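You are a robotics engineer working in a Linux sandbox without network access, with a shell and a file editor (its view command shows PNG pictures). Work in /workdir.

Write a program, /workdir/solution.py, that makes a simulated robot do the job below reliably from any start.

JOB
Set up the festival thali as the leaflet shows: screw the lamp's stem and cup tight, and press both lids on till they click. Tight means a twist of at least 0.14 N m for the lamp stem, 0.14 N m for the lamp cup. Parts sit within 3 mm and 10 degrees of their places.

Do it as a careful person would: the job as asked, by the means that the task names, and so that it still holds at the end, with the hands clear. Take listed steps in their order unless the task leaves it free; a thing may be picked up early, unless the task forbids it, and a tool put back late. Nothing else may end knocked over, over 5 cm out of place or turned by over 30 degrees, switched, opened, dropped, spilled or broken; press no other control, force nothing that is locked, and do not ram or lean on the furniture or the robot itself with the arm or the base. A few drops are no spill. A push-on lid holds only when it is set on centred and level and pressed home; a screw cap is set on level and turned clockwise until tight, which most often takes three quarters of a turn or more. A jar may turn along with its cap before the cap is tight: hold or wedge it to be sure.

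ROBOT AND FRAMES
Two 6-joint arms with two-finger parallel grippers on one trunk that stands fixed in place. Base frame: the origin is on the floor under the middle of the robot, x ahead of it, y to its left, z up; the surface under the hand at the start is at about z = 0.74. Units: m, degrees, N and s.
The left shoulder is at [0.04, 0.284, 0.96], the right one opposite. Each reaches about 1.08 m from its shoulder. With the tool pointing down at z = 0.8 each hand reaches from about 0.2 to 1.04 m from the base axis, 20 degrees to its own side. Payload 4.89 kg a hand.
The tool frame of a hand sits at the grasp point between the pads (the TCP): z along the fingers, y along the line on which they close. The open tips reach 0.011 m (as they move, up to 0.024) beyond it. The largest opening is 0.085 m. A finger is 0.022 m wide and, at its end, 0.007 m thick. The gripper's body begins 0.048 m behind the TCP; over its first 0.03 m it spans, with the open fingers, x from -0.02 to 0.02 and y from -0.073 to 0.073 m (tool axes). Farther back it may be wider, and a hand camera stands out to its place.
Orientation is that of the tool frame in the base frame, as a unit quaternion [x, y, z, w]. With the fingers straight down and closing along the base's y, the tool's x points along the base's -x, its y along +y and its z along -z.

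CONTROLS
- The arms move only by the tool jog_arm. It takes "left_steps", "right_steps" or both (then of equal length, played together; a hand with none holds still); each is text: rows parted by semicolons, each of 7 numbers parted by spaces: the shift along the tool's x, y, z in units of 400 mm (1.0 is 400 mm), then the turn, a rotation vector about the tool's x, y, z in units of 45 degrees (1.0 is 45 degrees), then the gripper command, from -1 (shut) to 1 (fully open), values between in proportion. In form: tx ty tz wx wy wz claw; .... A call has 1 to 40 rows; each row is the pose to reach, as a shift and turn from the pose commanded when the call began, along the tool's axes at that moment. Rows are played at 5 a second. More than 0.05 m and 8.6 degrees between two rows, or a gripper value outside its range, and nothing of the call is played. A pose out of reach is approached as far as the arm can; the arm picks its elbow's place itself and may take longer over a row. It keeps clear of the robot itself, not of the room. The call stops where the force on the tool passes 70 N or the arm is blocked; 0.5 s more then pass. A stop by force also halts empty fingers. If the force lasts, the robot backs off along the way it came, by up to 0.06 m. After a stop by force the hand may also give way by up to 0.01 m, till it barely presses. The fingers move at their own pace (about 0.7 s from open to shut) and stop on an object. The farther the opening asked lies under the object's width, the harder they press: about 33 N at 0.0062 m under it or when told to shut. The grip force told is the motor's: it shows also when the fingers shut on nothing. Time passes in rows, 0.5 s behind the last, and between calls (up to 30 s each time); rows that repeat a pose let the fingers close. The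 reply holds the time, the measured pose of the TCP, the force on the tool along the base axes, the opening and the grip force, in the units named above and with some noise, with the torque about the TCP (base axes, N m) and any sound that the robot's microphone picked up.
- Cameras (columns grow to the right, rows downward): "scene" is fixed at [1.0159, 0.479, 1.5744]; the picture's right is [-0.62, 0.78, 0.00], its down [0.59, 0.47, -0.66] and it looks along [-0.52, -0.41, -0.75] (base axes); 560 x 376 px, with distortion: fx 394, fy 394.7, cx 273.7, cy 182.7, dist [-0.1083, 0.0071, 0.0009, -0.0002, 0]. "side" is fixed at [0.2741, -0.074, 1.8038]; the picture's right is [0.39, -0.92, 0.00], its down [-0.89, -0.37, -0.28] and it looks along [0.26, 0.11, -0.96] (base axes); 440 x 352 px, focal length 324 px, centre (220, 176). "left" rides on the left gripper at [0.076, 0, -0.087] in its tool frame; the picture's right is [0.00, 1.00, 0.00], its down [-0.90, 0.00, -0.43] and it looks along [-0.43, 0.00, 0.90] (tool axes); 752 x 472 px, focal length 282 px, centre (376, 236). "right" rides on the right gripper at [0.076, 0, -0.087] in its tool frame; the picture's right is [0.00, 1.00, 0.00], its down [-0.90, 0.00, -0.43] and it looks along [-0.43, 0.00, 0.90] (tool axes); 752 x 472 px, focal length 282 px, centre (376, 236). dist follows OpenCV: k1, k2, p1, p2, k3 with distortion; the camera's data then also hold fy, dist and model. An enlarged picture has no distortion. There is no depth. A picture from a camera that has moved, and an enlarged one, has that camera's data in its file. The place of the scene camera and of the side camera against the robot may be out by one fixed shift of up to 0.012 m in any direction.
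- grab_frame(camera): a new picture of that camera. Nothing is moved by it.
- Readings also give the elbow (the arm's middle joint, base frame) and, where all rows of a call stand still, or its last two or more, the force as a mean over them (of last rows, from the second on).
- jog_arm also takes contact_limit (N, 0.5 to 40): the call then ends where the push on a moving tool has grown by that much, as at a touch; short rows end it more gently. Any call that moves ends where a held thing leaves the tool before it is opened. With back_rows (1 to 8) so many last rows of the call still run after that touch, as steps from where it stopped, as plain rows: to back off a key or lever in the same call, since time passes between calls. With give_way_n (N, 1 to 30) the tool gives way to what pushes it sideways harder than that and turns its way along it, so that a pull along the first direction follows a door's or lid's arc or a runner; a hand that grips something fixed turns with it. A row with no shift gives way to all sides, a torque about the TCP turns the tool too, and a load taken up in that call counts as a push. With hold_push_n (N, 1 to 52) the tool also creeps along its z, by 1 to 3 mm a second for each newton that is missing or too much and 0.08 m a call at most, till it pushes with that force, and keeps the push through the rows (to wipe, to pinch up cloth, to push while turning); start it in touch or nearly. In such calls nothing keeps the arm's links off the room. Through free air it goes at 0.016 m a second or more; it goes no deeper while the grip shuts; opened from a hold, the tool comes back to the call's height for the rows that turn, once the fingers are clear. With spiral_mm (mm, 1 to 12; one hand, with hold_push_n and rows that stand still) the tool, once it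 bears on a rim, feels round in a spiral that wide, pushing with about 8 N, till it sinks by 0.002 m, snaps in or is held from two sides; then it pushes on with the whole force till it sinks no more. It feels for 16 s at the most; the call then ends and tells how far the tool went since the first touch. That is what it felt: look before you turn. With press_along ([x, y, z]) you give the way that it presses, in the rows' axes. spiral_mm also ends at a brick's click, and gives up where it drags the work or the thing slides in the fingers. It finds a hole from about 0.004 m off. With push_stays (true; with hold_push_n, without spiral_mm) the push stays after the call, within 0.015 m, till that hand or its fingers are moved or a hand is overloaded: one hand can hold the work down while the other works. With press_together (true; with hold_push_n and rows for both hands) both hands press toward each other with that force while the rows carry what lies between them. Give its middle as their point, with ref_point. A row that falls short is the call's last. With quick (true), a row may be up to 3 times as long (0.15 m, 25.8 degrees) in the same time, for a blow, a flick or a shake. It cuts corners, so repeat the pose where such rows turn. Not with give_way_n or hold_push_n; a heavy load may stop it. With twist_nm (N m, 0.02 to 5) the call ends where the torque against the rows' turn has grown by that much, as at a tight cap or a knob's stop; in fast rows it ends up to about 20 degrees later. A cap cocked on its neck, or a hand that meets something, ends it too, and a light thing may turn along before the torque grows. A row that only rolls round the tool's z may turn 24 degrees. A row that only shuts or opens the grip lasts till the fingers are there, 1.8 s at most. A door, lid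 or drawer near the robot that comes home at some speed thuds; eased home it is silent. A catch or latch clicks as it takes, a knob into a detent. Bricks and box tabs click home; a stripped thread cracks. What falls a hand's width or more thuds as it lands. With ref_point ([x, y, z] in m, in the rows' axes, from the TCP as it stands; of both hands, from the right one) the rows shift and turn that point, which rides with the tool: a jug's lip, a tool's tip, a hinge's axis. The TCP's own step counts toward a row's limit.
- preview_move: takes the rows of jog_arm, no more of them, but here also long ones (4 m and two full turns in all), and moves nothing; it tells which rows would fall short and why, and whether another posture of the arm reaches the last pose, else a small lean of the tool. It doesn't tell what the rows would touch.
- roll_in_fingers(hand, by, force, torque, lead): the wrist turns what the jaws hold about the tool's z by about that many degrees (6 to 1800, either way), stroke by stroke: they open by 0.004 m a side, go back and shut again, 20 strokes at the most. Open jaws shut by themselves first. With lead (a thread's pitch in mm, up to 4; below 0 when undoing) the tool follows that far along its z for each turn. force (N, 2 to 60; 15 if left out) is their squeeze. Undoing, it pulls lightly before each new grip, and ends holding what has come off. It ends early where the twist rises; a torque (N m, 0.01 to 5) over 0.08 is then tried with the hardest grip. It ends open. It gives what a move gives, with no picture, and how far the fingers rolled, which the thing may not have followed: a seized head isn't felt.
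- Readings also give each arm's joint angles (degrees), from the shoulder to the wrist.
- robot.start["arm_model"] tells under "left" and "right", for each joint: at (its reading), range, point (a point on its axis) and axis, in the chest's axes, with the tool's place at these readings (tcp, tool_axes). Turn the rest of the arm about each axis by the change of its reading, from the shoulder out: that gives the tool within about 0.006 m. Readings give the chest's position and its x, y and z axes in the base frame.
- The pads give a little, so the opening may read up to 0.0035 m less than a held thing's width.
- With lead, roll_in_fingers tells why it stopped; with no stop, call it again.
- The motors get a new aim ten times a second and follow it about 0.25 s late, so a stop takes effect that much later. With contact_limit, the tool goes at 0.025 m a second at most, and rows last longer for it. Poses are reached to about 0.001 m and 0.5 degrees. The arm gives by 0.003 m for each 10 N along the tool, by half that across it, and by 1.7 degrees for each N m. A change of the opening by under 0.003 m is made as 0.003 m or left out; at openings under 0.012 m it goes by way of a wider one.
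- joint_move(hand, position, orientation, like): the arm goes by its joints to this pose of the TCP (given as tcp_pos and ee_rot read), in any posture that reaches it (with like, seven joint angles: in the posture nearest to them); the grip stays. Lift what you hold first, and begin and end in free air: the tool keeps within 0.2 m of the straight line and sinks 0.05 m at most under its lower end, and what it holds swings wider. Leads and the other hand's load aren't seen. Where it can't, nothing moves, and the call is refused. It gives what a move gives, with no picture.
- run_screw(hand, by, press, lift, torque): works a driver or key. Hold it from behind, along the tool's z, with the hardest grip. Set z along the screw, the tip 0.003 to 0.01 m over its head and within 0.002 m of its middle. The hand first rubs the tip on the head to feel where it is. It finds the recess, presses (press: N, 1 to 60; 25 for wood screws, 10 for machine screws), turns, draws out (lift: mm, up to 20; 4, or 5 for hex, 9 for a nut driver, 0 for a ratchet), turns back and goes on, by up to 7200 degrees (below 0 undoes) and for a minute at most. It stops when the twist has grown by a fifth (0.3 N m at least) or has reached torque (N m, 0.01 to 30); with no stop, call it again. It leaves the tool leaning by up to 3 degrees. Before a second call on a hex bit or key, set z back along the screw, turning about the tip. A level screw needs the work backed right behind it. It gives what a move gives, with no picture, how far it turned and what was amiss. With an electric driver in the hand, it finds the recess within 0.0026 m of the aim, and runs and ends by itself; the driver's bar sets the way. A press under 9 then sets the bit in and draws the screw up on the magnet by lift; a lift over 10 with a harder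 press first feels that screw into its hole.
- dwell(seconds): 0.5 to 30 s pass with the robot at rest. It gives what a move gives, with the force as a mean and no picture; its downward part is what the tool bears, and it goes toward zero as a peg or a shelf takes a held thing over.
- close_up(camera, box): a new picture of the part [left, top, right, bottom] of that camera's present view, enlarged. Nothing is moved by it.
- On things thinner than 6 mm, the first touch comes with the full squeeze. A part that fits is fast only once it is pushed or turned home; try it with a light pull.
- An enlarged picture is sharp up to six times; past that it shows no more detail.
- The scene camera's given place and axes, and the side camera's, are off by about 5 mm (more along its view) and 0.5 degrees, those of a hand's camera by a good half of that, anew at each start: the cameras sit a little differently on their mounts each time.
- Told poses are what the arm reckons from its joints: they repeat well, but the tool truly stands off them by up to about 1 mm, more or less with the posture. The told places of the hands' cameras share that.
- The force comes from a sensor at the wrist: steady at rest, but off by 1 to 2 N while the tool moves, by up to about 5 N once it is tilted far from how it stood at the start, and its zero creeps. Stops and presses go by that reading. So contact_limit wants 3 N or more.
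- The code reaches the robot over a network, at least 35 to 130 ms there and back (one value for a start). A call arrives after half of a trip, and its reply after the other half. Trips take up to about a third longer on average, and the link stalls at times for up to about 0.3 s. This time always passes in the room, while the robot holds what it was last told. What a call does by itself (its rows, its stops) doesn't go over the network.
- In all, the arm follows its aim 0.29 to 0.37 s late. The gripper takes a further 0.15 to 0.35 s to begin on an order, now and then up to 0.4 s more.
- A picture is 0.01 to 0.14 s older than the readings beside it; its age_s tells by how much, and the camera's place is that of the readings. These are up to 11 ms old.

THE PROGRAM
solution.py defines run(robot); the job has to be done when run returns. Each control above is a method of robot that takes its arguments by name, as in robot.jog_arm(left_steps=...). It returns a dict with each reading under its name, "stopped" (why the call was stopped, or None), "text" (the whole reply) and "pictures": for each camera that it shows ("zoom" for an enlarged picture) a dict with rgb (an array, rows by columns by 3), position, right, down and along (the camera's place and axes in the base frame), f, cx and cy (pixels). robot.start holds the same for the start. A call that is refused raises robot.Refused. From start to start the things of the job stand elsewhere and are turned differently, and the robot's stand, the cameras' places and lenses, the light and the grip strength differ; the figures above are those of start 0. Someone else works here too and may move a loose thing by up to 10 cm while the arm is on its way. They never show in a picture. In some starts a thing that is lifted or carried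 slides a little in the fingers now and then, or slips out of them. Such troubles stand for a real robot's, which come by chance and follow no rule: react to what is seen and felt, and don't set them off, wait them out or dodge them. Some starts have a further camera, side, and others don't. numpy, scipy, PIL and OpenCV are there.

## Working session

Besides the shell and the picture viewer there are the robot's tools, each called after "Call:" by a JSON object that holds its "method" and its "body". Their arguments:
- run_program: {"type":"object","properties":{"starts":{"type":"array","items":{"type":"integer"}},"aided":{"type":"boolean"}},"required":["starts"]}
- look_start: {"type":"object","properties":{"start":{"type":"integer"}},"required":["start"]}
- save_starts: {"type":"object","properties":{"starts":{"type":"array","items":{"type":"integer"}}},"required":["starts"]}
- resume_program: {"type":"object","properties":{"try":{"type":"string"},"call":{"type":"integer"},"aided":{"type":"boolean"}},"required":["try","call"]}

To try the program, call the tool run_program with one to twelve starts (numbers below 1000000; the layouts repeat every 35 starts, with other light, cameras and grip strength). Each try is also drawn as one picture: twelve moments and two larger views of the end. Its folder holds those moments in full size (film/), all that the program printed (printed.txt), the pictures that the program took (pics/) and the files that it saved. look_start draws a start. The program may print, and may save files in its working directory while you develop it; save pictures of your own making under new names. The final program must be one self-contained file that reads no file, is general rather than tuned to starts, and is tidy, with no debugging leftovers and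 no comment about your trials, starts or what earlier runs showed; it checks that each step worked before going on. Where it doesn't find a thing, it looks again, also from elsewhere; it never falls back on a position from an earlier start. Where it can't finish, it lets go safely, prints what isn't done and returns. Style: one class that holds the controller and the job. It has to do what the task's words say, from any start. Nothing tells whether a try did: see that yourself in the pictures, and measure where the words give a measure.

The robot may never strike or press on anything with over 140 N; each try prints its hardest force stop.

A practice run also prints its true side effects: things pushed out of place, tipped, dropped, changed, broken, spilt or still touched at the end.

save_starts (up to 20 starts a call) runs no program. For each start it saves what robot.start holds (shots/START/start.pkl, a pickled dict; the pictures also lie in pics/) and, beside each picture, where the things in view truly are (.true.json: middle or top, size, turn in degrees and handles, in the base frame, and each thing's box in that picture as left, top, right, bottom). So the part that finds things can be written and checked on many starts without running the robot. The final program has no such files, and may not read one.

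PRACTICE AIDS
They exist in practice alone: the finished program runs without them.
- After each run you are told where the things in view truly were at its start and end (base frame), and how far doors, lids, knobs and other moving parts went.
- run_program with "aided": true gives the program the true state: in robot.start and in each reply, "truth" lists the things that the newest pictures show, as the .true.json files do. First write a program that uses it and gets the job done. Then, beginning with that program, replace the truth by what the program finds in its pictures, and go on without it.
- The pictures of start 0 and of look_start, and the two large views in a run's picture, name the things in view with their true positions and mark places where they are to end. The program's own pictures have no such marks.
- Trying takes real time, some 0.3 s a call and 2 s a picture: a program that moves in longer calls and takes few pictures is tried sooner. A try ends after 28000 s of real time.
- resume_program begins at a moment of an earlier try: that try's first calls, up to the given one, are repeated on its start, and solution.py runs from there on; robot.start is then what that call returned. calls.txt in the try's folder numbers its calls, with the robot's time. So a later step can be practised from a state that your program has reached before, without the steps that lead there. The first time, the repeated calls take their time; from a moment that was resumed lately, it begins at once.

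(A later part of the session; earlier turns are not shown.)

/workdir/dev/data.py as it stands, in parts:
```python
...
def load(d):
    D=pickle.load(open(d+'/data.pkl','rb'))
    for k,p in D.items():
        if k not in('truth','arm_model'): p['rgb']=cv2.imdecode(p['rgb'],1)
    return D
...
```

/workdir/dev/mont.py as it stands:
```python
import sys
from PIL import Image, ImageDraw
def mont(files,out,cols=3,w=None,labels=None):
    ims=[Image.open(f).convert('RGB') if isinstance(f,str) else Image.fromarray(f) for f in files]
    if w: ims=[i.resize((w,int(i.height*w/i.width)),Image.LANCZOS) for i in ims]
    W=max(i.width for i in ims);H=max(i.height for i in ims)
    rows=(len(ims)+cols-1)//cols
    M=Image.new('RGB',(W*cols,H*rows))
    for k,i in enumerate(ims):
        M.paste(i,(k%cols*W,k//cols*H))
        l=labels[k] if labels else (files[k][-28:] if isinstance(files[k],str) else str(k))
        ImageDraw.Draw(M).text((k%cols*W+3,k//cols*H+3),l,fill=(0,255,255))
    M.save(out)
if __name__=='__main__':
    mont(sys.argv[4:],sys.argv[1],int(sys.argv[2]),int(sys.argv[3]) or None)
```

```bash
cd /workdir && cat src/a_head.py src/b_parts.py src/c_geom.py
```

```text
"""Sets up the festival thali with two arms and their hand cameras.

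Each part is known by its shape and paint, and is found by fitting that model to close-ups.
It is stood upright if it lies, measured again in the fingers, seated by feel and then looked at.

Lengths are in metres unless a table says millimetres. A pose is a 4 x 4 matrix. The frame of a
part has its origin in the middle of its foot and z along its axis.
"""
from functools import lru_cache
from itertools import product
from types import SimpleNamespace

import cv2
import numpy as np
from scipy.optimize import least_squares, linear_sum_assignment
from scipy.spatial.transform import Rotation

MM = 0.001
UP = np.array([0.0, 0.0, 1.0])

# ------------------------------------------------------------------------------------- the kit

# Outlines of the turned parts from the foot up: radius and height in mm. A word names the paint
# of the stretches that follow it.
POT = ("{0} 0,0 19,0 19.8,.8 19.8,26 brass 16.3,26 16.3,31 15.3,32 {1} 14.5,32.2 0,32.2")
LID = ("{0} 0,7 16.7,7 16.7,.8 17.5,0 20.3,0 20.3,9 10.5,13.5 brass 5,13.7 5,17 6.8,18 6.8,24.5 "
       "5.5,26 0,26")
OUTLINES = {
    "stem": "brass 0,9 3.2,9 3.2,0 19,0 19,8 7,16 7,22 14,26 14,38.5 7,42.5 7,48.5 11,52 2.8,52 "
            "2.8,60 0,60",
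    "cup": "brass 0,9 3.2,9 3.2,0 12,0 14.2,3.3 23,9.2 24,12.3 24,18.3 23.3,19 20.3,19 19.6,18.3 "
           "19.6,13 0,13",
    "bowl": "steel 0,0 19.8,0 19.8,7.5 26.5,12 27.5,23 25.5,23 15,4 0,4",
    "rice pot": POT.format("green", "white"),
    "powder pot": POT.format("red", "powder"),
    "laddoo": "paper 0,0 13.7,0 18.2,13.3 orange 17,13.3 17.6,18.4 17,23 15.2,27.2 12.4,30.8 8.8,33.6 "
              "4.6,35.4 0,36",
    "rice lid": LID.format("green"),
    "powder lid": LID.format("red"),
    "bell": "brass 0,0 19.8,0 19.8,5.5 15.3,14 13.4,28 6,35 4.9,40 4.9,60 7.3,63 7.3,70 2,76 0,76",
    "urn": "copper 0,0 19.8,0 19.8,8 23.5,12.3 26.2,17 red 28,22 copper 28,28 26.8,32.3 24.5,37.4 "
           "20.7,42 15.9,45.9 15.9,52.8 18.9,57 18.9,58 13,58 12.5,48 0,48",
    "tea light": "steel 0,0 19,0 white 19,16 0,16",
    "crown": "leaf 0,0 11.8,0 11.8,8.5 17.5,8.5 17.5,19 11.4,19 11.4,10 0,10",
    "coconut": "brown 0,0 10.8,0 10.8,9.6 13.8,13 16,17.5 17.1,22 17.3,26.5 16.6,31 15,35.3 12.2,39 "
               "8.5,42.5 5.5,45 2,53 0,53",
}
# One of the crown's five leaves: distance from the axis, half width and height in mm.
LEAF = [(17.5, 3.5, 17), (22, 6.5, 27), (25.7, 4.5, 35.3), (29, 0, 43)]
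PLATE_RADIUS, PLATE_FLOOR, PLATE_RIM = 0.14, 0.004, 0.016
SEAT_CIRCLE, RING_RADII, RING_HEIGHT = 0.086, (0.0207, 0.0237), 0.005
PETAL = [(50, 0, 0), (46, 2.1, 0), (42, 3.9, 0), (38, 5.4, 0), (34, 6.6, 0)]
BOARD_SIZE = np.array([0.32, 0.8, 0.009])
PAINTS = "brass steel green white red powder paper orange copper leaf brown board wood".split()


# ------------------------------------------------------------------------------------ geometry

def unit(vector):
    return vector / np.maximum(np.linalg.norm(vector, axis=-1, keepdims=True), 1e-12)


def angle_between(a, b):
    return float(np.degrees(np.arccos(np.clip(unit(a) @ unit(b), -1, 1))))


def pose_of(place=(0, 0, 0), axes=np.eye(3)):
    pose = np.eye(4)
    pose[:3, :3], pose[:3, 3] = axes, place
    return pose


def turn(axis, degrees):
    """The rotation matrix about an axis."""
    return Rotation.from_rotvec(unit(np.asarray(axis, float)) * degrees, degrees=True).as_matrix()


def swing(a, b):
    """The least rotation that takes direction a to direction b."""
    axis = np.cross(a, b)
    if np.linalg.norm(axis) < 1e-9:
        axis = np.cross(a, (0.6, 0.64, 0.48))
    return turn(axis, angle_between(a, b))


def apply(pose, points):
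    return np.asarray(points) @ pose[:3, :3].T + pose[:3, 3]


def inverse(pose):
    return pose_of(-pose[:3, 3] @ pose[:3, :3], pose[:3, :3].T)


def shifted(pose, by):
    return pose_of(pose[:3, 3] + by, pose[:3, :3])


def turned(pose, rotation, about):
    return pose_of(about + rotation @ (pose[:3, 3] - about), rotation @ pose[:3, :3])


def tilt_of(pose):
    return angle_between(pose[:3, 2], UP)


def heading(degrees):
    """Level unit vectors at these angles from x."""
    angle = np.radians(degrees)
    return np.stack([np.cos(angle), np.sin(angle), np.zeros_like(angle)], -1)


def bearing(vector):
    return float(np.degrees(np.arctan2(vector[1], vector[0])))


# -------------------------------------------------------------------------------------- shapes
#
# A shape has wires and a skin. A wire row is a point of an edge, its tangent, the normals of the
# two faces that meet there and how clearly the edge shows when both are in view. A skin row is a
# surface point, its normal, its area and the number of its paint.

def wire_rows(points, tangents, face_a, face_b, clarity):
    columns = np.broadcast_arrays(points, tangents, face_a, face_b)
    return np.hstack([*columns, np.full((len(points), 1), clarity)])


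def polygon_wires(corners, face_a, face_b, spacing):
    rows = []
    for a, b in zip(corners, np.roll(corners, -1, axis=0)):
        count = max(1, round(np.linalg.norm(b - a) / spacing))
        along = (np.arange(count)[:, None] + 0.5) / count
        rows.append(wire_rows(a + along * (b - a), unit(b - a), face_a, face_b, 1.0))
    return np.vstack(rows)


def circle_wires(middle, radius, count):
    angles = np.arange(count) * 360 / count
    return wire_rows(middle + radius * heading(angles), heading(angles + 90), UP, UP, 1.0)


def flat_shape(wires):
    """A shape that consists of lines alone."""
    return SimpleNamespace(wires=wires, outline=None, skin=None, leaves=[], middle=np.zeros(3))


def parse_outline(text):
    corners, paints = [], []
    for word in text.split():
        if word in PAINTS:
            paint = PAINTS.index(word)
        else:
            corners.append([float(value) * MM for value in word.split(",")])
            paints.append(paint)
    return np.array(corners), paints[:-1]


def turned_shape(outline, paints, spacing=0.0022):
    steps = np.diff(outline, axis=0)
    normals = unit(steps[:, ::-1] * (1, -1))
    wires, skin = [], []

    def ring(radius, gap):
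        count = max(6, round(2 * np.pi * radius / gap))
        return (np.arange(count) + 0.5) * 360 / count

    def spun(pair, angles):
        return pair[0] * heading(angles) + pair[1] * UP

    for k in range(1, len(outline) - 1):
        angles = ring(outline[k, 0], spacing)
        bend = angle_between(normals[k - 1], normals[k])
        clarity = 1.0 if paints[k - 1] != paints[k] else 0.5 * (bend > 25)
        wires.append(wire_rows(spun(outline[k], angles), heading(angles + 90),
                               spun(normals[k - 1], angles), spun(normals[k], angles), clarity))
    for start, step, normal, paint in zip(outline, steps, normals, paints):
        length = np.linalg.norm(step)
        count = max(1, round(length / 0.004))
        for point in start + (np.arange(count)[:, None] + 0.5) / count * step:
            angles = ring(point[0], 0.005)
            area = 2 * np.pi * point[0] * length / count / len(angles)
            skin.append(np.hstack([spun(point, angles), spun(normal, angles),
                                   np.tile((area, paint), (len(angles), 1))]))
    radius, height = outline.max(axis=0)
    solid = np.zeros((round(height / GRAIN) + 9, round(radius / GRAIN) + 9), np.uint8)
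    mirrored = np.vstack([outline, outline[::-1] * (-1, 1)])
    cv2.fillPoly(solid, [np.round((mirrored / GRAIN + (0, 4)) * 16).astype(np.int32)], 1, shift=4)
    return SimpleNamespace(outline=outline, normals=normals, wires=np.vstack(wires), skin=np.vstack(skin),
                           solid=cv2.erode(solid, np.ones((5, 5), np.uint8)) > 0, leaves=[],
                           radius=radius, height=height, middle=height / 2 * UP)


def add_leaves(shape):
    spine = np.array(LEAF) * MM
    corners = np.vstack([spine, spine[-2::-1] * (1, -1, 1)])
    normal = unit(np.cross((0, 1, 0), spine[-1] - spine[0]))
    blade = np.array([(a + b) / 2 * (1, side, 1) for a, b in zip(spine, spine[1:])
                      for side in (-0.6, 0, 0.6)])
    for angle in range(0, 360, 72):
        spin = turn(UP, angle)
        leaf, face = corners @ spin.T, spin @ normal
        shape.leaves.append((leaf, face))
        shape.wires = np.vstack([shape.wires, polygon_wires(leaf, face, -face, 0.0022)])
        for side in (face, -face):
            rest = np.tile([*side, 2.8e-5, PAINTS.index("leaf")], (len(blade), 1))
            shape.skin = np.vstack([shape.skin, np.hstack([blade @ spin.T, rest])])
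    shape.radius, shape.height = spine[-1, 0], spine[-1, 2]
    shape.middle = shape.height / 2 * UP


GRAIN = 0.0002


@lru_cache(maxsize=None)
def shape_of(name):
    shape = turned_shape(*parse_outline(OUTLINES[name]))
    if name == "crown":
        add_leaves(shape)
    shape.cloud = np.vstack([shape.wires[::2, :3], shape.skin[:, :3]])
    return shape


def hidden_by_shape(shape, points, eye):
    """Which points the shape hides from the eye; all is in the shape's own frame."""
    rays = unit(eye - points)
    nearest = np.maximum(np.sum((shape.middle - points) * rays, axis=1) - 0.04, 0)
    reach = np.geomspace(0.001, 0.07, 22)
    samples = points[:, None] + (nearest[:, None] + reach)[..., None] * rays[:, None]
    rows, columns = shape.solid.shape
    row = np.clip(samples[..., 2] / GRAIN + 4.5, 0, rows - 1).astype(int)
    column = np.minimum(np.hypot(samples[..., 0], samples[..., 1]) / GRAIN + 0.5, columns - 1).astype(int)
    hidden = shape.solid[row, column].any(axis=1)
    for corners, face in shape.leaves:
        slope = rays @ face
        distance = (corners[0] - points) @ face / np.where(abs(slope) < 1e-6, 1e-6, slope)
        inward = np.cross(face, np.roll(corners, -1, axis=0) - corners)
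        sides = (points + distance[:, None] * rays) @ inward.T - np.sum(inward * corners, axis=1)
        hidden |= (distance > 0.002) & ((sides > 0).all(axis=1) | (sides < 0).all(axis=1))
    return hidden


def edges_seen(shape, eye):
    """Points, tangents and weights of the shape's edges that show from the eye."""
    wires = shape.wires
    sight = eye - wires[:, :3]
    face_a, face_b = np.sum(sight * wires[:, 6:9], 1) > 0, np.sum(sight * wires[:, 9:12], 1) > 0
    rows = np.hstack([wires[:, :6], np.where(face_a != face_b, 1.0, face_a * wires[:, 12])[:, None]])
    if shape.outline is not None:
        flanks = [rows]
        for a, b, (out, up) in zip(shape.outline, shape.outline[1:], shape.normals):
            cosine = (a[0] - up * (eye[2] - a[1]) / out) / (np.hypot(*eye[:2]) + 1e-9) if out > 0.01 else 1
            count = round(np.hypot(*(b - a)) / 0.0018)
            if abs(cosine) < 1 and count:
                line = a + (np.arange(count)[:, None] + 0.5) / count * (b - a)
                for way in heading(bearing(eye) + np.degrees(np.arccos(cosine)) * np.array([-1, 1])):
                    basis = np.array([way, UP])
                    flanks.append(np.hstack([line @ basis, np.tile([*unit(b - a) @ basis, 1], (count, 1))]))
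        rows = np.vstack(flanks)
    rows = rows[rows[:, 6] > 0]
    if shape.outline is not None:
        rows = rows[~hidden_by_shape(shape, rows[:, :3], eye)]
    foreshortening = np.linalg.norm(np.cross(rows[:, 3:6], unit(eye - rows[:, :3])), axis=1)
    return rows[:, :3], rows[:, 3:6], rows[:, 6] * foreshortening


def skin_seen(shape, eye):
    """Points, paints and apparent areas of the shape's skin that show from the eye."""
    facing = np.sum(unit(eye - shape.skin[:, :3]) * shape.skin[:, 3:6], axis=1)
    front = np.flatnonzero(facing > 0.2)
    front = front[~hidden_by_shape(shape, shape.skin[front, :3], eye)]
    return shape.skin[front, :3], shape.skin[front, 7].astype(int), shape.skin[front, 6] * facing[front]


@lru_cache(maxsize=None)
def plate_marks(rings=False):
    """The print on the plate's floor and, if asked, the tops of its rings."""
    wires = [circle_wires(0.12 * way, 0.0022, 6) for way in heading(np.arange(0, 360, 6))]
    wires.append(circle_wires(np.zeros(3), 0.01, 24))
    petal = np.array(PETAL) * MM
    for angle, side in product(range(0, 360, 30), (-1, 1)):
        line = petal * (1, side, 1) @ turn(UP, angle).T
        wires.append(wire_rows((line[1:] + line[:-1]) / 2, unit(np.diff(line, axis=0)), UP, UP, 1.0))
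    if rings:
        wires += [circle_wires(SEAT_CIRCLE * way + RING_HEIGHT * UP, radius, 24)
                  for way in heading(np.arange(-120, 121, 60)) for radius in RING_RADII]
    return flat_shape(np.vstack(wires))


# ------------------------------------------------------------------------------------ the hand

def tip_reach(opening):
    """How far the fingertips stand beyond the TCP."""
    return np.sqrt(0.05715 ** 2 - (opening / 2 - 0.0058) ** 2) - 0.0328


def hand_boxes(opening):
    """Low and high corners of boxes, in the tool frame, that enclose the hand. The pads come first."""
    half, tip = opening / 2 / MM, tip_reach(opening) / MM
    finger = [(11, half, half + 7, tip - 38, tip),
              (8, half + 7, half + 13, tip - 42, tip - 6.5),
              (17, half, half + 22, tip - 52, tip - 38),
              (17, half, min(half + 36, 73), tip - 68, tip - 45),
              (19, 0, max(half + 31, 65), -96, tip - 68)]
    boxes = [((-x, min(side * a, side * b), back), (x, max(side * a, side * b), front))
             for x, a, b, back, front in finger for side in (-1, 1)]
    boxes += [((-20, -half - 5, -80), (20, half + 5, -46)), ((-40, -42, -190), (40, 42, -76)),
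              ((40, -24, -126), (102, 24, -78)), ((-58, -24, -131), (-32, 24, -78)),
              ((-50, -50, -310), (50, 50, -190))]
    return np.array(boxes) * MM


def hidden_by_hand(points, eye, opening):
    """Which points the fingers hide from the eye; all is in the tool frame."""
    boxes = hand_boxes(opening)[:11] + np.array([[-0.0006], [0.0006]])
    rays = eye - points
    crossings = (boxes[None] - points[:, None, None]) / np.where(rays == 0, 1e-9, rays)[:, None, None]
    enter, leave = crossings.min(axis=2).max(axis=2), crossings.max(axis=2).min(axis=2)
    return ((enter < leave) & (leave > 0) & (enter < 1)).any(axis=1)
```

```bash
cd /workdir && cat src/d_vision.py
```

```text
# -------------------------------------------------------------------------------------- vision
#
# A view holds a picture (rgb, f, centre), the pose of its camera (x right, y down, z along) and
# the pose and opening of the hand that carries the camera.

def project(view, points):
    local = apply(inverse(view.camera), points)
    return view.centre + view.f * local[..., :2] / np.maximum(local[..., 2:], 1e-3)


def ray_to_level(view, pixel, height):
    """Where the ray through a pixel meets the level plane at this height."""
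    ray = view.camera[:3, :3] @ np.append((np.asarray(pixel) - view.centre) / view.f, 1)
    return view.camera[:3, 3] + ray * (height - view.camera[2, 3]) / min(ray[2], -1e-3)


def sample(image, pixels):
    pixels = np.asarray(pixels, np.float32)
    flat = pixels.reshape(len(pixels), -1, 2)
    values = cv2.remap(image, flat, None, cv2.INTER_LINEAR, borderMode=cv2.BORDER_CONSTANT)
    return values.reshape(pixels.shape[:-1] + image.shape[2:])


def focus(view, point, radius, grain):
    """The view as a camera would see it that looks straight at the point, with its edges measured."""
    sight = point - view.camera[:3, 3]
    axes = swing(view.camera[:3, 2], sight) @ view.camera[:3, :3]
    half = round(radius / grain)
    near = SimpleNamespace(**vars(view))
    near.camera, near.grain = pose_of(view.camera[:3, 3], axes), grain
    near.f, near.centre = np.linalg.norm(sight) / grain, np.array([half, half], float)

    def lens(of):
        return np.array([[of.f, 0, of.centre[0]], [0, of.f, of.centre[1]], [0, 0, 1]])

    def warp(image):
        mapping = lens(near) @ axes.T @ view.camera[:3, :3] @ np.linalg.inv(lens(view))
        return cv2.warpPerspective(image, mapping, (2 * half + 1,) * 2, borderMode=cv2.BORDER_REPLICATE)

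    shrink = view.f / near.f
    near.rgb = warp(cv2.GaussianBlur(view.rgb, (0, 0), max(0.6, 0.45 * shrink)))
    inside = np.zeros(view.rgb.shape[:2], np.float32)
    inside[3:-3, 3:-3] = 1
    near.inside = warp(inside)
    log = np.log(cv2.GaussianBlur(near.rgb, (0, 0), 0.8) + 15)
    grey = log.mean(axis=2, keepdims=True)
    channels = 0.6 * grey + 1.6 * (log - grey)
    dx, dy = cv2.Sobel(channels, -1, 1, 0, scale=1 / 8), cv2.Sobel(channels, -1, 0, 1, scale=1 / 8)
    near.tensor = np.dstack([(dx * dx).sum(2), (dx * dy).sum(2), (dy * dy).sum(2)])
    near.faint = 0.012 + 2 * np.sqrt(np.percentile(near.tensor[..., 0] + near.tensor[..., 2], 30))
    return near


def edge_strength(view, tensor, across):
    """From 0 to 1: how clearly the picture has an edge square to this direction."""
    x, y = across[..., 0], across[..., 1]
    normal = tensor[..., 0] * x * x + 2 * tensor[..., 1] * x * y + tensor[..., 2] * y * y
    along = tensor[..., 0] + tensor[..., 2] - normal
    contrast = np.maximum(normal - 5 * along, 0)
    return np.sqrt(contrast), contrast / (contrast + view.faint ** 2)


def in_sight(view, points, blockers):
    """Which points are in the picture and hidden by neither the fingers nor a blocker."""
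    eye, to_tool = view.camera[:3, 3], inverse(view.tool)
    seen = sample(view.inside, project(view, points)) > 0.99
    seen &= ~hidden_by_hand(apply(to_tool, points), apply(to_tool, eye), view.opening)
    for shape, pose in blockers:
        seen &= ~hidden_by_shape(shape, apply(inverse(pose), points), apply(inverse(pose), eye))
    return seen


def model_edges(view, shape, pose, blockers=()):
    """The edges that the shape would show: own points, own tangents and weights."""
    points, tangents, weights = edges_seen(shape, apply(inverse(pose), view.camera[:3, 3]))
    seen = in_sight(view, apply(pose, points), blockers)
    return points[seen], tangents[seen], weights[seen]


def pixels_and_normals(view, pose, points, tangents):
    pixels = project(view, apply(pose, points))
    along = unit(project(view, apply(pose, points + tangents * 1e-4)) - pixels)
    return pixels, along[:, ::-1] * (1, -1)


def match_edges(view, pixels, across, spread):
    """For each model edge: the offset in pixels of the likeliest edge near it, and the trust in it."""
    reach = int(2.5 * spread + 2)
    steps = np.arange(-reach, reach + 1)
    tensor = sample(view.tensor, pixels[:, None] + steps[:, None] * across[:, None])
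    contrast, strength = edge_strength(view, tensor, across[:, None])
    before, at, after = contrast[:, :-2], contrast[:, 1:-1], contrast[:, 2:]
    peaks = (at >= before) & (at > after)
    offsets = steps[1:-1] + np.where(peaks, (after - before) / (4 * at - 2 * (before + after) + 1e-9), 0)
    trust = peaks * strength[:, 1:-1] * np.exp(-0.5 * (offsets / spread) ** 2)
    best = np.arange(len(pixels)), (trust * np.sqrt(at)).argmax(axis=1)
    return offsets[best], trust[best]


def edge_equations(view, pose, edges, spread):
    """Edge points in the base frame, how their offsets change as they move, the offsets and weights."""
    points, tangents, weights = edges
    pixels, across = pixels_and_normals(view, pose, points, tangents)
    offsets, trust = match_edges(view, pixels, across, spread / view.grain)
    world = apply(pose, points)
    local = apply(inverse(view.camera), world)
    inward = -np.sum(across * local[:, :2], axis=1) / local[:, 2]
    slopes = np.column_stack([across, inward]) * view.f / local[:, 2:] @ view.camera[:3, :3].T
    return world, slopes * view.grain, offsets * view.grain, weights * trust


def refine(views, shape, pose, spreads, free=range(6), blockers=(), gap=None):
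    """Draws the shape's edges onto those of the pictures.

    The spreads say how far to look in each round. Of the shifts along and the turns about x, y
    and z, only the free ones change. Where gap is given, it tells how high a pose floats.
    """
    free, scale = list(free), np.array([1, 1, 1, 40, 40, 40])
    for spread in spreads:
        edges = [model_edges(view, shape, pose, blockers) for view in views]
        for _ in range(3):
            middle = apply(pose, shape.middle)
            matrix, vector = np.eye(6) * 0.02, np.zeros(6)
            for view, seen in zip(views, edges):
                if len(seen[0]):
                    world, slopes, offsets, weights = edge_equations(view, pose, seen, spread)
                    rows = np.hstack([slopes, np.cross(world - middle, slopes)]) * scale
                    matrix += rows.T @ (rows * weights[:, None])
                    vector += rows.T @ (offsets * weights)
            if gap:
                matrix[2, 2] += 1.0
                vector[2] -= gap(pose)
            step = np.zeros(6)
            step[free] = np.linalg.solve(matrix[np.ix_(free, free)], vector[free]) * scale[free]
            pose = shifted(turned(pose, Rotation.from_rotvec(step[3:]).as_matrix(), middle), step[:3])
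    return pose


def edge_support(view, shape, pose, blockers=(), spread=0.0004):
    """The share of the shape's edges that the picture bears out."""
    edges = model_edges(view, shape, pose, blockers)
    if len(edges[0]) < 12:
        return 0.0
    return float(edge_equations(view, pose, edges, spread)[3].sum() / edges[2].sum())


def evidence_maps(view):
    """One map for each of twelve edge directions, widened so that a near miss counts."""
    maps = [edge_strength(view, view.tensor, way)[1] for way in heading(np.arange(12) * 15.0)]
    widened = [cv2.GaussianBlur(cv2.dilate(np.float32(m), np.ones((3, 3))), (0, 0), 1.0) for m in maps]
    return np.array(widened) * view.inside


def sweep(view, shape, guesses, reach):
    """Slides the shape over the picture. A guess is a pose and the rolls about the line of sight to
    try with it. Gives a score and the best pose for each, the highest score first."""
    if not hasattr(view, "maps"):
        view.maps = evidence_maps(view)
    reach = round(reach / view.grain / 2) * 2
    maps = np.pad(view.maps, ((0, 0), (reach, reach), (reach, reach)))
    size, last = maps.shape[1], view.maps.shape[1] - 1
    shifts = np.array(list(product(range(-reach, reach + 1, 2), repeat=2)))
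    eye, axes, results = view.camera[:3, 3], view.camera[:3, :3], []
    for pose, rolls in guesses:
        points, tangents, weights = edges_seen(shape, apply(inverse(pose), eye))
        pixels, across = pixels_and_normals(view, pose, points, tangents)
        directions = np.degrees(np.arctan2(across[:, 1], across[:, 0]))
        weights = np.float32(weights / weights.sum())
        for roll in rolls:
            spots = (pixels - view.centre) @ turn(UP, roll)[:2, :2].T + view.centre
            column, row = np.clip(np.round(spots), 0, last).astype(int).T + reach
            layer = np.round((directions + roll) / 15).astype(int) % 12
            scores = weights @ maps.take(((layer * size + row) * size + column)[:, None] + shifts @ (1, size))
            best = scores.argmax()
            moved = axes[:, :2] @ shifts[best] * view.grain
            results.append((float(scores[best]), shifted(turned(pose, turn(axes[:, 2], roll), eye), moved)))
    return sorted(results, key=lambda result: -result[0])


def any_attitude(view, shape, middle):
    """Guesses for a part whose middle is on the line of sight, turned any way."""
    axes = view.camera[:3, :3]
    guesses = []
    for lean, spin in product(range(0, 181, 12), range(0, 72, 12) if shape.leaves else [0]):
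        attitude = axes @ turn((1, 0, 0), lean) @ turn(UP, spin)
        count = max(1, round(30 * np.sin(np.radians(lean))))
        guesses.append((pose_of(middle - attitude @ shape.middle, attitude), np.arange(count) * 360 / count))
    return guesses


def distinct(results, shape, count):
    """The best poses of a sweep that differ clearly from each other."""
    poses = []
    for _, pose in results:
        if len(poses) < count and all(angle_between(pose[:3, 2], other[:3, 2]) > 17 for other in poses):
            poses.append(pose)
    return poses


def fit_plate(view, guess, turns, reach, rings=False, blockers=()):
    """The pose of the plate's floor as one view shows it, and the support for it."""
    marks = plate_marks(rings)
    near = focus(view, guess[:3, 3], 0.135 + reach, 0.0009)
    along = near.camera[:3, 2]
    guesses = [(shifted(turned(guess, turn(UP, angle), guess[:3, 3]), depth * along), [0])
               for angle in turns for depth in (-0.005, 0, 0.005)]
    fits = [refine([near], marks, pose, (0.0015, 0.001), blockers=blockers)
            for _, pose in sweep(near, marks, guesses, reach)[:4]]
    pose = max(fits, key=lambda fit: edge_support(near, marks, fit, blockers, 0.0007))
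    near, marks = focus(view, pose[:3, 3], 0.13, 0.0004), plate_marks()
    pose = refine([near], marks, pose, (0.0007, 0.0004), blockers=blockers)
    return pose, edge_support(near, marks, pose, blockers)


def solve_mount(views, plates):
    """The shift and turn of a hand camera that bring its views of the plate to agree, and the plate."""
    marks = plate_marks().wires[::7, :3]
    targets = [project(view, apply(plate, marks)) / view.f for view, plate in zip(views, plates)]

    def unpack(x):
        return (pose_of(x[:3], Rotation.from_rotvec(x[3:6]).as_matrix()),
                pose_of(x[6:9], turn(UP, np.degrees(x[9]))))

    def errors(x):
        fault, plate = unpack(x)
        local = [apply(inverse(view.camera @ fault) @ plate, marks) for view in views]
        misses = [(p[:, :2] / p[:, 2:] + view.centre / view.f - target).ravel()
                  for p, view, target in zip(local, views, targets)]
        return np.concatenate(misses + [x[:3] * 0.2, x[3:6] * 0.1])

    result = least_squares(errors, [0] * 6 + [*plates[0][:3, 3], np.radians(bearing(plates[0][:3, 0]))])
    return (*unpack(result.x), float(np.sqrt(np.mean(result.fun ** 2))))
```

```bash
cd /workdir && cat solution.py; cat dev/data.py dev/vis.py dev/cal.py dev/fitall.py
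```

```text
import numpy as np, cv2, pickle
from scipy.spatial.transform import Rotation as Rot, Slerp
from PIL import Image
def down(yaw=0.0, pitch=0.0):
    R0=np.array([[-1,0,0],[0,1,0],[0,0,-1.]])
    return Rot.from_euler('z',yaw,degrees=True).as_matrix()@Rot.from_euler('y',-pitch,degrees=True).as_matrix()@R0
class X:
    def __init__(s,robot):
        s.r=robot; s.last=robot.start; s.grip={'left':1.,'right':1.}
    def pose(s,h):
        return np.array(s.last[h+'_tcp_pos']),Rot.from_quat(s.last[h+'_ee_rot']).as_matrix()
    def keep(s,o):
        if 'left_tcp_pos' in o: s.last=o
        return o
    def move(s,h,p,R=None,step=0.04,ang=8,width=None,hold=0,**k):
        p0,R0=s.pose(h)
        if R is None: R=R0
        if width is not None: s.grip[h]=width/0.085*2-1
        d=R0.T@(np.array(p)-p0); w=Rot.from_matrix(R0.T@R).as_rotvec(degrees=True)
        n=max(1,int(np.ceil(max(np.linalg.norm(d)/step,np.linalg.norm(w)/ang))))
        rows=[list(d*min(i,n)/n/0.4)+list(w*min(i,n)/n/45)+[s.grip[h]] for i in range(1,n+1+hold)]
        return s.keep(s.r.jog_arm(**{h+'_steps':';'.join(' '.join('%.5f'%v for v in r) for r in rows)},**k))
def save(pic,name):
    Image.fromarray(pic['rgb']).save(name+'.png')
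    pickle.dump(pic,open(name+'.pkl','wb'))
CAM_P=np.array([0.076,0,-0.087])
def proj(pic,P):
    d=np.asarray(P)-pic['position']; z=d@pic['along']
    return np.stack([pic['cx']+pic['f']*(d@pic['right'])/z,pic['cy']+pic['f']*(d@pic['down'])/z],-1)
def view_pose(T,az,el,dist,off=8):
    R=down(az,90-25.4-el+off)
    a=np.radians(az);e=np.radians(el)
    c=np.array(T)-dist*np.array([np.cos(a)*np.cos(e),np.sin(a)*np.cos(e),-np.sin(e)])
    return c-R@CAM_P,R
def zoom(x,h,T,rad):
    p,R=x.pose(h)
    pic=dict(position=p+R@CAM_P,right=R@[0,1,0],down=R@[-0.903,0,-0.429],along=R@[-0.429,0,0.903],f=282.4,cx=376,cy=236)
    u=proj(pic,T); r=rad*282.4/((np.array(T)-pic['position'])@pic['along'])
    o=x.r.close_up(camera=h,box=[int(max(0,u[0]-r)),int(max(0,u[1]-r)),int(min(752,u[0]+r)),int(min(472,u[1]+r))])
    return o['pictures']['zoom']
def run(robot):
    x=X(robot); D={}
    rng=np.random.default_rng(int(robot.start['left_tcp_pos'][0]*1e4))
    T={t['name']:t for t in robot.start['truth']}
    C=np.array(T['thali plate']['centre'])
    def rec(n,h,o):
        pic=dict(o['pictures'].get('zoom') or o['pictures'][h]); pic['rgb']=cv2.imencode('.png',pic['rgb'])[1]
        pic['own']=x.pose(h); pic['hand']=h; pic['truth']=o.get('truth'); pic['q']=x.last[h+'_joint angles']; D[n]=pic
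    def cu(h,c,rad):
        p,R=x.pose(h)
        pic=dict(position=p+R@CAM_P,right=R@[0,1,0],down=R@[-0.903,0,-0.429],along=R@[-0.429,0,0.903],f=282.4,cx=376,cy=236)
        u=proj(pic,c); r=rad*282.4/((np.array(c)-pic['position'])@pic['along'])
        if not(0<u[0]<752 and 0<u[1]<472): return None
        return robot.close_up(camera=h,box=[int(max(0,u[0]-r)),int(max(0,u[1]-r)),int(min(752,u[0]+r)),int(min(472,u[1]+r))])
    x.move('right',[0.42,-0.40,1.08],down(0),step=.048)
    for h,sg in (('left',1),('right',-1)):
        x.move(h,[0.58,0.05,1.14],down(0),step=.048,hold=1); rec(h+'_over',h,robot.grab_frame(camera=h))
        if h=='left':
            rec('leaflet',h,cu(h,C+[0.3,0,0.12],.14))
        for i,(az,el) in enumerate(((0,88),(70,60),(-70,60))):
            p,R=view_pose(C,az,el,0.30,17); x.move(h,p,R,step=.048,ang=8.4,hold=2); rec(h+'_cal%d'%i,h,cu(h,C,.13))
        mine=[n for n,t in T.items() if t['size'][0]<.1 and (t['centre'][1]>C[1])==(h=='left')]
        x.move(h,[C[0]+0.0,C[1]+sg*.30,1.14],down(0,-3),step=.048,ang=8.4,hold=1); rec(h+'_survey',h,robot.grab_frame(camera=h))
        for n in mine:
            o=cu(h,T[n]['centre'],.055)
            if o: rec('far_'+n,h,o)
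        x.move(h,[C[0]-0.05,C[1]+sg*.32,0.92],down(0),step=.048)
        for n in mine:
            c=np.array(T[n]['centre'])
            x.move(h,[c[0],c[1],0.865],down(rng.uniform(-50,50)),step=.048,ang=8.4,hold=1); rec('near_'+n,h,cu(h,c,.052))
        x.move(h,[0.42,sg*0.45,1.08],down(0),step=.048)
    D['truth']=T; D['arm_model']=robot.start['arm_model']
    pickle.dump(D,open('data.pkl','wb'))
import pickle,cv2,glob,numpy as np
def load(d):
    D=pickle.load(open(d+'/data.pkl','rb'))
    for k,p in D.items():
        if k not in('truth','arm_model'): p['rgb']=cv2.imdecode(p['rgb'],1)
    return D
def dirs(): return sorted(x[:-9] for x in glob.glob('/workdir/runs/*/data.pkl'))
import sys,glob
sys.path.insert(0,'/workdir/dev')
for _f in sorted(glob.glob('/workdir/src/[a-f]_*.py')): exec(compile(open(_f).read(),_f,'exec'))
from data import *
from mont import mont
TN={'stem':'lamp stem','cup':'lamp cup','bowl':'sweet bowl','rice pot':'rice pot','powder pot':'powder pot','laddoo':'laddoo sweet','rice lid':'rice pot lid','powder lid':'powder pot lid','bell':'hand bell','urn':'copper urn','tea light':'tea light','crown':'leaf crown','coconut':'model coconut'}
_a=np.radians(25.45)
MOUNT=pose_of([.0768,0,-.0861],np.array([[0,1,0],[-np.cos(_a),0,-np.sin(_a)],[-np.sin(_a),0,np.cos(_a)]]).T)
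def mkview(p,corr=np.eye(4),opening=.085):
    R=Rotation.from_matrix(np.stack([p['right'],p['down'],p['along']],1)).as_matrix()
    cam=pose_of(p['position'],R)
    return SimpleNamespace(rgb=p['rgb'].astype(np.float32),f=p['f'],centre=np.array([p['cx']-.5,p['cy']-.5]),camera=cam@corr,tool=cam@inverse(MOUNT),opening=opening)
def overlay(view,shape,pose,blockers=(),zoom=1,spread=.0004):
    im=np.clip(view.rgb,0,255).astype(np.uint8); im=cv2.resize(im,None,fx=zoom,fy=zoom,interpolation=cv2.INTER_CUBIC)
    e=model_edges(view,shape,pose,blockers)
    if len(e[0])==0: return im
    px,ac=pixels_and_normals(view,pose,e[0],e[1]); off,tr=match_edges(view,px,ac,spread/view.grain)
    for u,t in zip(px,tr): cv2.circle(im,tuple(np.round(((u+.5)*zoom-.5)*16).astype(int)),14,(0,255,255) if t>.4 else (255,0,255),-1,cv2.LINE_AA,4)
    return im
from vis import *
import time,os
C=pickle.load(open('/workdir/dev/corr.pkl','rb')) if os.path.exists('/workdir/dev/corr.pkl') and len(sys.argv)<2 else {}
for d in dirs():
    if (d,'left') in C: continue
    D=load(d); c=np.array(D['truth']['thali plate']['centre']); c[2]=.753
    for h in('left','right'):
        vs=[mkview(D[h+'_cal%d'%i]) for i in range(3)]
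        t=time.time()
        fits=[fit_plate(v,pose_of(c),np.arange(-2,3,1.),.012,True) for v in vs]
        corr,plate,rms=solve_mount(vs,[f[0] for f in fits])
        C[d,h]=corr
        print(d[-7:],h,np.round((plate[:3,3]-c)*1e3,2),round(bearing(plate[:3,0]),2),np.round(corr[:3,3]*1e3,2),np.round(Rotation.from_matrix(corr[:3,:3]).as_rotvec(degrees=True),2),[round(f[1],2) for f in fits],'%.2fmm'%(rms*300),'%.1fs'%(time.time()-t))
pickle.dump(C,open('/workdir/dev/corr.pkl','wb'))
from vis import *
import time
C=pickle.load(open('/workdir/dev/corr.pkl','rb'))
def truth_of(p,n,D):
    for t in p['truth'] or []:
        if t['name']==TN[n]: return t
    return D['truth'][TN[n]]
def locate(v,n,c,count=6):
    sh=shape_of(n)
    co=focus(v,c,.058,.0006); fi=focus(v,c,.058,.0003)
    ps=distinct(sweep(co,sh,any_attitude(co,sh,c),.008),sh,count)
    ps=[refine([co],sh,p,(.0015,.001,.0007)) for p in ps]
    p=max(ps,key=lambda p:edge_support(co,sh,p,spread=.0006))
    p=refine([fi],sh,p,(.0007,.0004,.0004))
    return p,fi
if __name__=='__main__':
  F={}; ims=[]
  for d in dirs():
    D=load(d)
    for n in TN:
        s='%s %-10s'%(d[-7:],n)
        for k in('near_','far_'):
            p=D.get(k+TN[n])
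            if p is None: continue
            t=truth_of(p,n,D); c=np.array(t['centre']); v=mkview(p,C[d,p['hand']]); t0=time.time()
            pose,fi=locate(v,n,c); sh=shape_of(n)
            e=(apply(pose,sh.middle)-c)*1e3; sup=edge_support(fi,sh,pose)
            ok=np.linalg.norm(e)<(5 if k=='near_' else 15) and abs(tilt_of(pose)-t['tilt'])<6
            F[d,k,n]=(pose,ok,c,t['tilt'])
            s+=' | %5.1f %5.1f %5.1f  %3.0f/%3d  %.2f %s'%(*e,tilt_of(pose),t['tilt'],sup,' ' if ok else '*')
            if k=='near_' and d==dirs()[0]: ims.append(overlay(focus(v,c,.04,.0002),sh,pose))
        if d==dirs()[0] or '*' in s: print(s,'%.1fs'%(time.time()-t0))
  pickle.dump(F,open('/workdir/dev/fits.pkl','wb'))
  mont(ims,'/tmp/m.png',5,380)
```

```bash
cd /workdir && ls runs/004_start0 runs/004_start0/pics runs/006_start21 | head -150 | tr '\n' ' '; cat dev/mont.py; python -c "
import json;print(json.dumps(json.load(open('shots/21/pics/000_scene.true.json')))[:2500])"
```

```text
runs/004_start0: calls.txt film film.png leaf.pkl leaf.png pics printed.txt solution.py z0.pkl z0.png z1.pkl z1.png z10.pkl z10.png z11.pkl z11.png z2.pkl z2.png z3.pkl z3.png z4.pkl z4.png z5.pkl z5.png z6.pkl z6.png z7.pkl z7.png z8.pkl z8.png z9.pkl z9.png zall.pkl zall.png  runs/004_start0/pics: 000_left.json 000_left.png 000_right.json 000_right.png 000_scene.json 000_scene.png 000_side.json 000_side.png 002_left.json 002_left.png 003_zoom.json 003_zoom.png 004_zoom.json 004_zoom.png 005_zoom.json 005_zoom.png 006_zoom.json 006_zoom.png 007_zoom.json 007_zoom.png 008_zoom.json 008_zoom.png 009_zoom.json 009_zoom.png 010_zoom.json 010_zoom.png 012_zoom.json 012_zoom.png 013_zoom.json 013_zoom.png 014_zoom.json 014_zoom.png 015_zoom.json 015_zoom.png 016_zoom.json 016_zoom.png  runs/006_start21: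 calls.txt copper_urn_below.pkl copper_urn_below.png copper_urn_own.pkl copper_urn_own.png copper_urn_side.pkl copper_urn_side.png film film.png grip_0.pkl grip_0.png grip_20.pkl grip_20.png grip_40.pkl grip_40.png grip_60.pkl grip_60.png grip_85.pkl grip_85.png grip_side.pkl grip_side.png hand_bell_below.pkl hand_bell_below.png hand_bell_own.pkl hand_bell_own.png hand_bell_side.pkl hand_bell_side.png laddoo_sweet_below.pkl laddoo_sweet_below.png laddoo_sweet_own.pkl laddoo_sweet_own.png laddoo_sweet_side.pkl laddoo_sweet_side.png lamp_cup_below.pkl lamp_cup_below.png lamp_cup_own.pkl lamp_cup_own.png lamp_cup_side.pkl lamp_cup_side.png leaf_crown_below.pkl leaf_crown_below.png leaf_crown_own.pkl leaf_crown_own.png leaf_crown_side.pkl leaf_crown_side.png model_coconut_below.pkl model_coconut_below.png model_coconut_own.pkl model_coconut_own.png model_coconut_side.pkl model_coconut_side.png own_0.pkl own_0.png own_20.pkl own_20.png own_40.pkl own_40.png own_60.pkl own_60.png own_85.pkl own_85.png pics powder_pot_lid_below.pkl powder_pot_lid_below.png powder_pot_lid_own.pkl powder_pot_lid_own.png powder_pot_lid_side.pkl powder_pot_lid_side.png printed.txt rice_pot_below.pkl rice_pot_below.png rice_pot_own.pkl rice_pot_own.png rice_pot_side.pkl rice_pot_side.png import sys
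from PIL import Image, ImageDraw
def mont(files,out,cols=3,w=None,labels=None):
    ims=[Image.open(f).convert('RGB') if isinstance(f,str) else Image.fromarray(f) for f in files]
    if w: ims=[i.resize((w,int(i.height*w/i.width)),Image.LANCZOS) for i in ims]
    W=max(i.width for i in ims);H=max(i.height for i in ims)
    rows=(len(ims)+cols-1)//cols
    M=Image.new('RGB',(W*cols,H*rows))
    for k,i in enumerate(ims):
        M.paste(i,(k%cols*W,k//cols*H))
        l=labels[k] if labels else (files[k][-28:] if isinstance(files[k],str) else str(k))
        ImageDraw.Draw(M).text((k%cols*W+3,k//cols*H+3),l,fill=(0,255,255))
    M.save(out)
if __name__=='__main__':
    mont(sys.argv[4:],sys.argv[1],int(sys.argv[2]),int(sys.argv[3]) or None)
{"time_s": 0.0, "things": [{"name": "tea light", "centre": [0.52, -0.074, 0.757], "size": [0.038, 0.038, 0.016], "yaw": 26.0, "tilt": 0, "foot_top_z": [0.749, 0.765], "box": [303, 157, 312, 165]}, {"name": "powder pot", "centre": [0.673, -0.23, 0.765], "size": [0.04, 0.04, 0.032], "yaw": -67.0, "tilt": 0, "foot_top_z": [0.749, 0.781], "box": [271, 133, 280, 143]}, {"name": "rice pot", "centre": [0.793, 0.31, 0.765], "size": [0.04, 0.04, 0.032], "yaw": -45.0, "tilt": 0, "foot_top_z": [0.749, 0.781], "box": [217, 206, 229, 220]}, {"name": "copper urn", "centre": [0.747, -0.264, 0.778], "size": [0.056, 0.056, 0.058], "yaw": 164.0, "tilt": 0, "foot_top_z": [0.749, 0.807], "box": [253, 123, 267, 138]}, {"name": "leaf crown", "centre": [0.7, 0.376, 0.771], "size": [0.053, 0.056, 0.043], "yaw": 150.0, "tilt": 0, "foot_top_z": [0.749, 0.792], "box": [236, 216, 252, 233]}, {"name": "model coconut", "centre": [0.825, -0.134, 0.775], "size": [0.035, 0.035, 0.053], "yaw": -99.0, "tilt": 0, "foot_top_z": [0.749, 0.802], "box": [233, 140, 242, 151]},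 {"name": "hand bell", "centre": [0.748, -0.12, 0.787], "size": [0.04, 0.04, 0.076], "yaw": -133.0, "tilt": 0, "foot_top_z": [0.749, 0.825], "box": [250, 137, 260, 155]}, {"name": "sweet bowl", "centre": [0.75, 0.492, 0.76], "size": [0.055, 0.055, 0.023], "yaw": 58.0, "tilt": 0, "foot_top_z": [0.749, 0.772], "box": [216, 242, 232, 257]}, {"name": "laddoo sweet", "centre": [0.584, -0.349, 0.758], "size": [0.036, 0.036, 0.036], "yaw": -6.0, "tilt": 0, "foot_top_z": [0.74, 0.776], "box": [294, 123, 299, 132]}, {"name": "lamp stem", "centre": [0.586, 0.394, 0.764], "size": [0.038, 0.038, 0.06], "yaw": -113.0, "tilt": 99, "foot_top_z": [0.74, 0.788], "box": [268, 228, 284, 243]}, {"name": "lamp cup", "centre": [0.718, 0.601, 0.75], "size": [0.048, 0.048, 0.019], "yaw": 68.0, "tilt": 0, "foot_top_z": [0.74, 0.759], "box": [219, 271, 235, 284]}, {"name": "powder pot lid", "centre": [0.825, 0.469, 0.762], "size": [0.041, 0.041, 0.026], "yaw": -96.0, "tilt": 0, "foot_top_z": [0.749, 0.775], "box": [197, 240, 211, 250]}, {"name": "rice pot lid", "centre": [0.651, -0.144, 0.762], "size": [0.041, 0.041, 0.026], "yaw": -160.0, "tilt": 0, "foot_top_z": [0.749, 0.775], "box": [274, 146, 282, 154]}, {"name": "thali plate", "centre": [0.685, 0.12, 0.757], "size": [0.28, 0.28, 0.016], "yaw": -90.0, "tilt": 0, "foot_top_z": [0.749, 0.765], "box": [224, 163, 297, 208]}, {"name": "green project board", "centre": [0.675, 0.12, 0.744], "size": [0.
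```

View /workdir/start0/pics/000_scene.png

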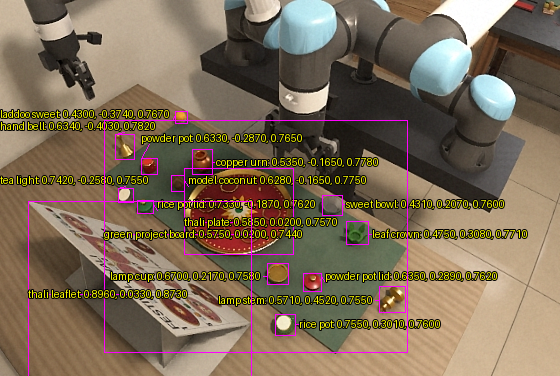

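View /workdir/runs/004_start0/zall.png

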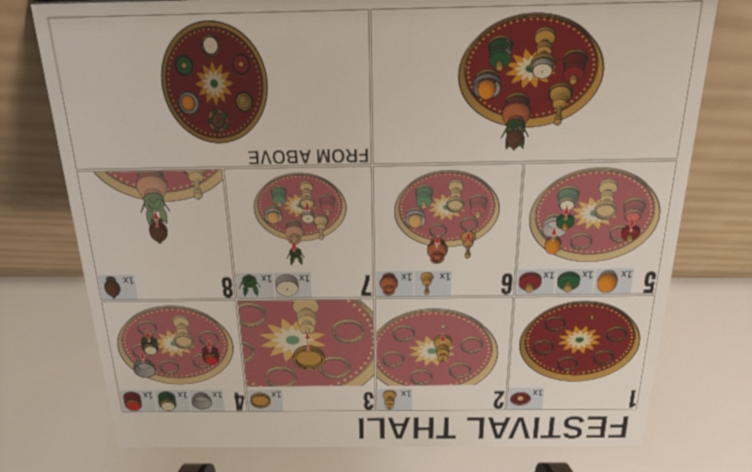

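```bash
cd /workdir && python dev/mont.py /tmp/m.png 2 752 runs/004_start0/z{7,8,9,10}.png
```

```text
(no output)
```

View /tmp/m.png

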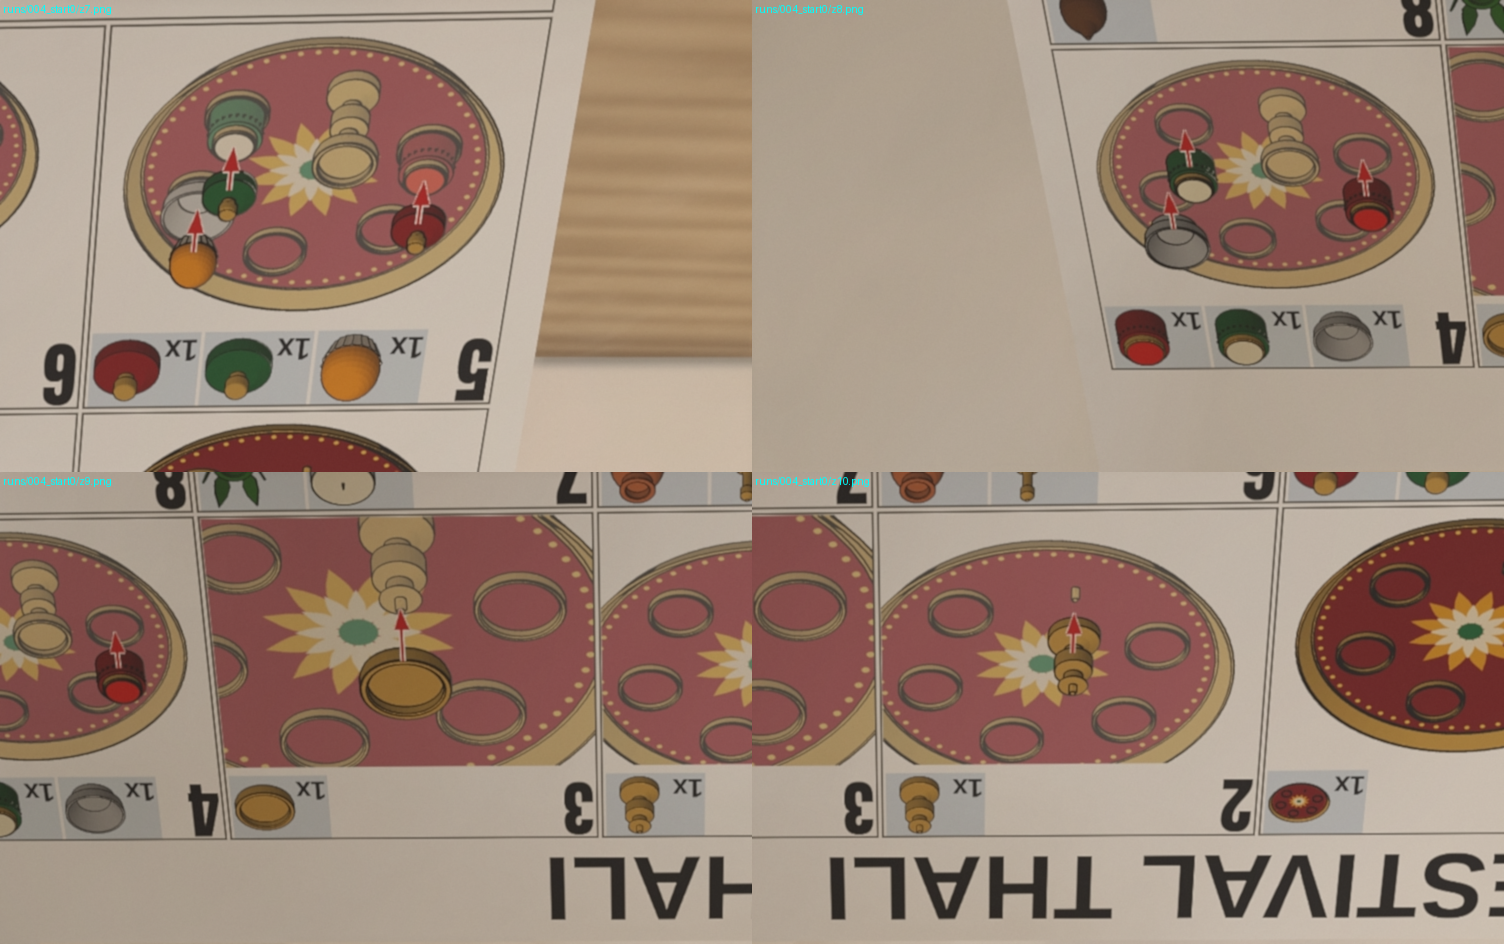

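```bash
cd /workdir && python - <<'E'
from PIL import Image
import sys; sys.path.insert(0,'dev')
from mont import mont
import numpy as np
ims=[np.array(Image.open(f'runs/004_start0/z{i}.png').rotate(180)) for i in (0,1,2,3,4,5)]
mont(ims,'/tmp/m.png',2,752)
E
```

```text
(no output)
```

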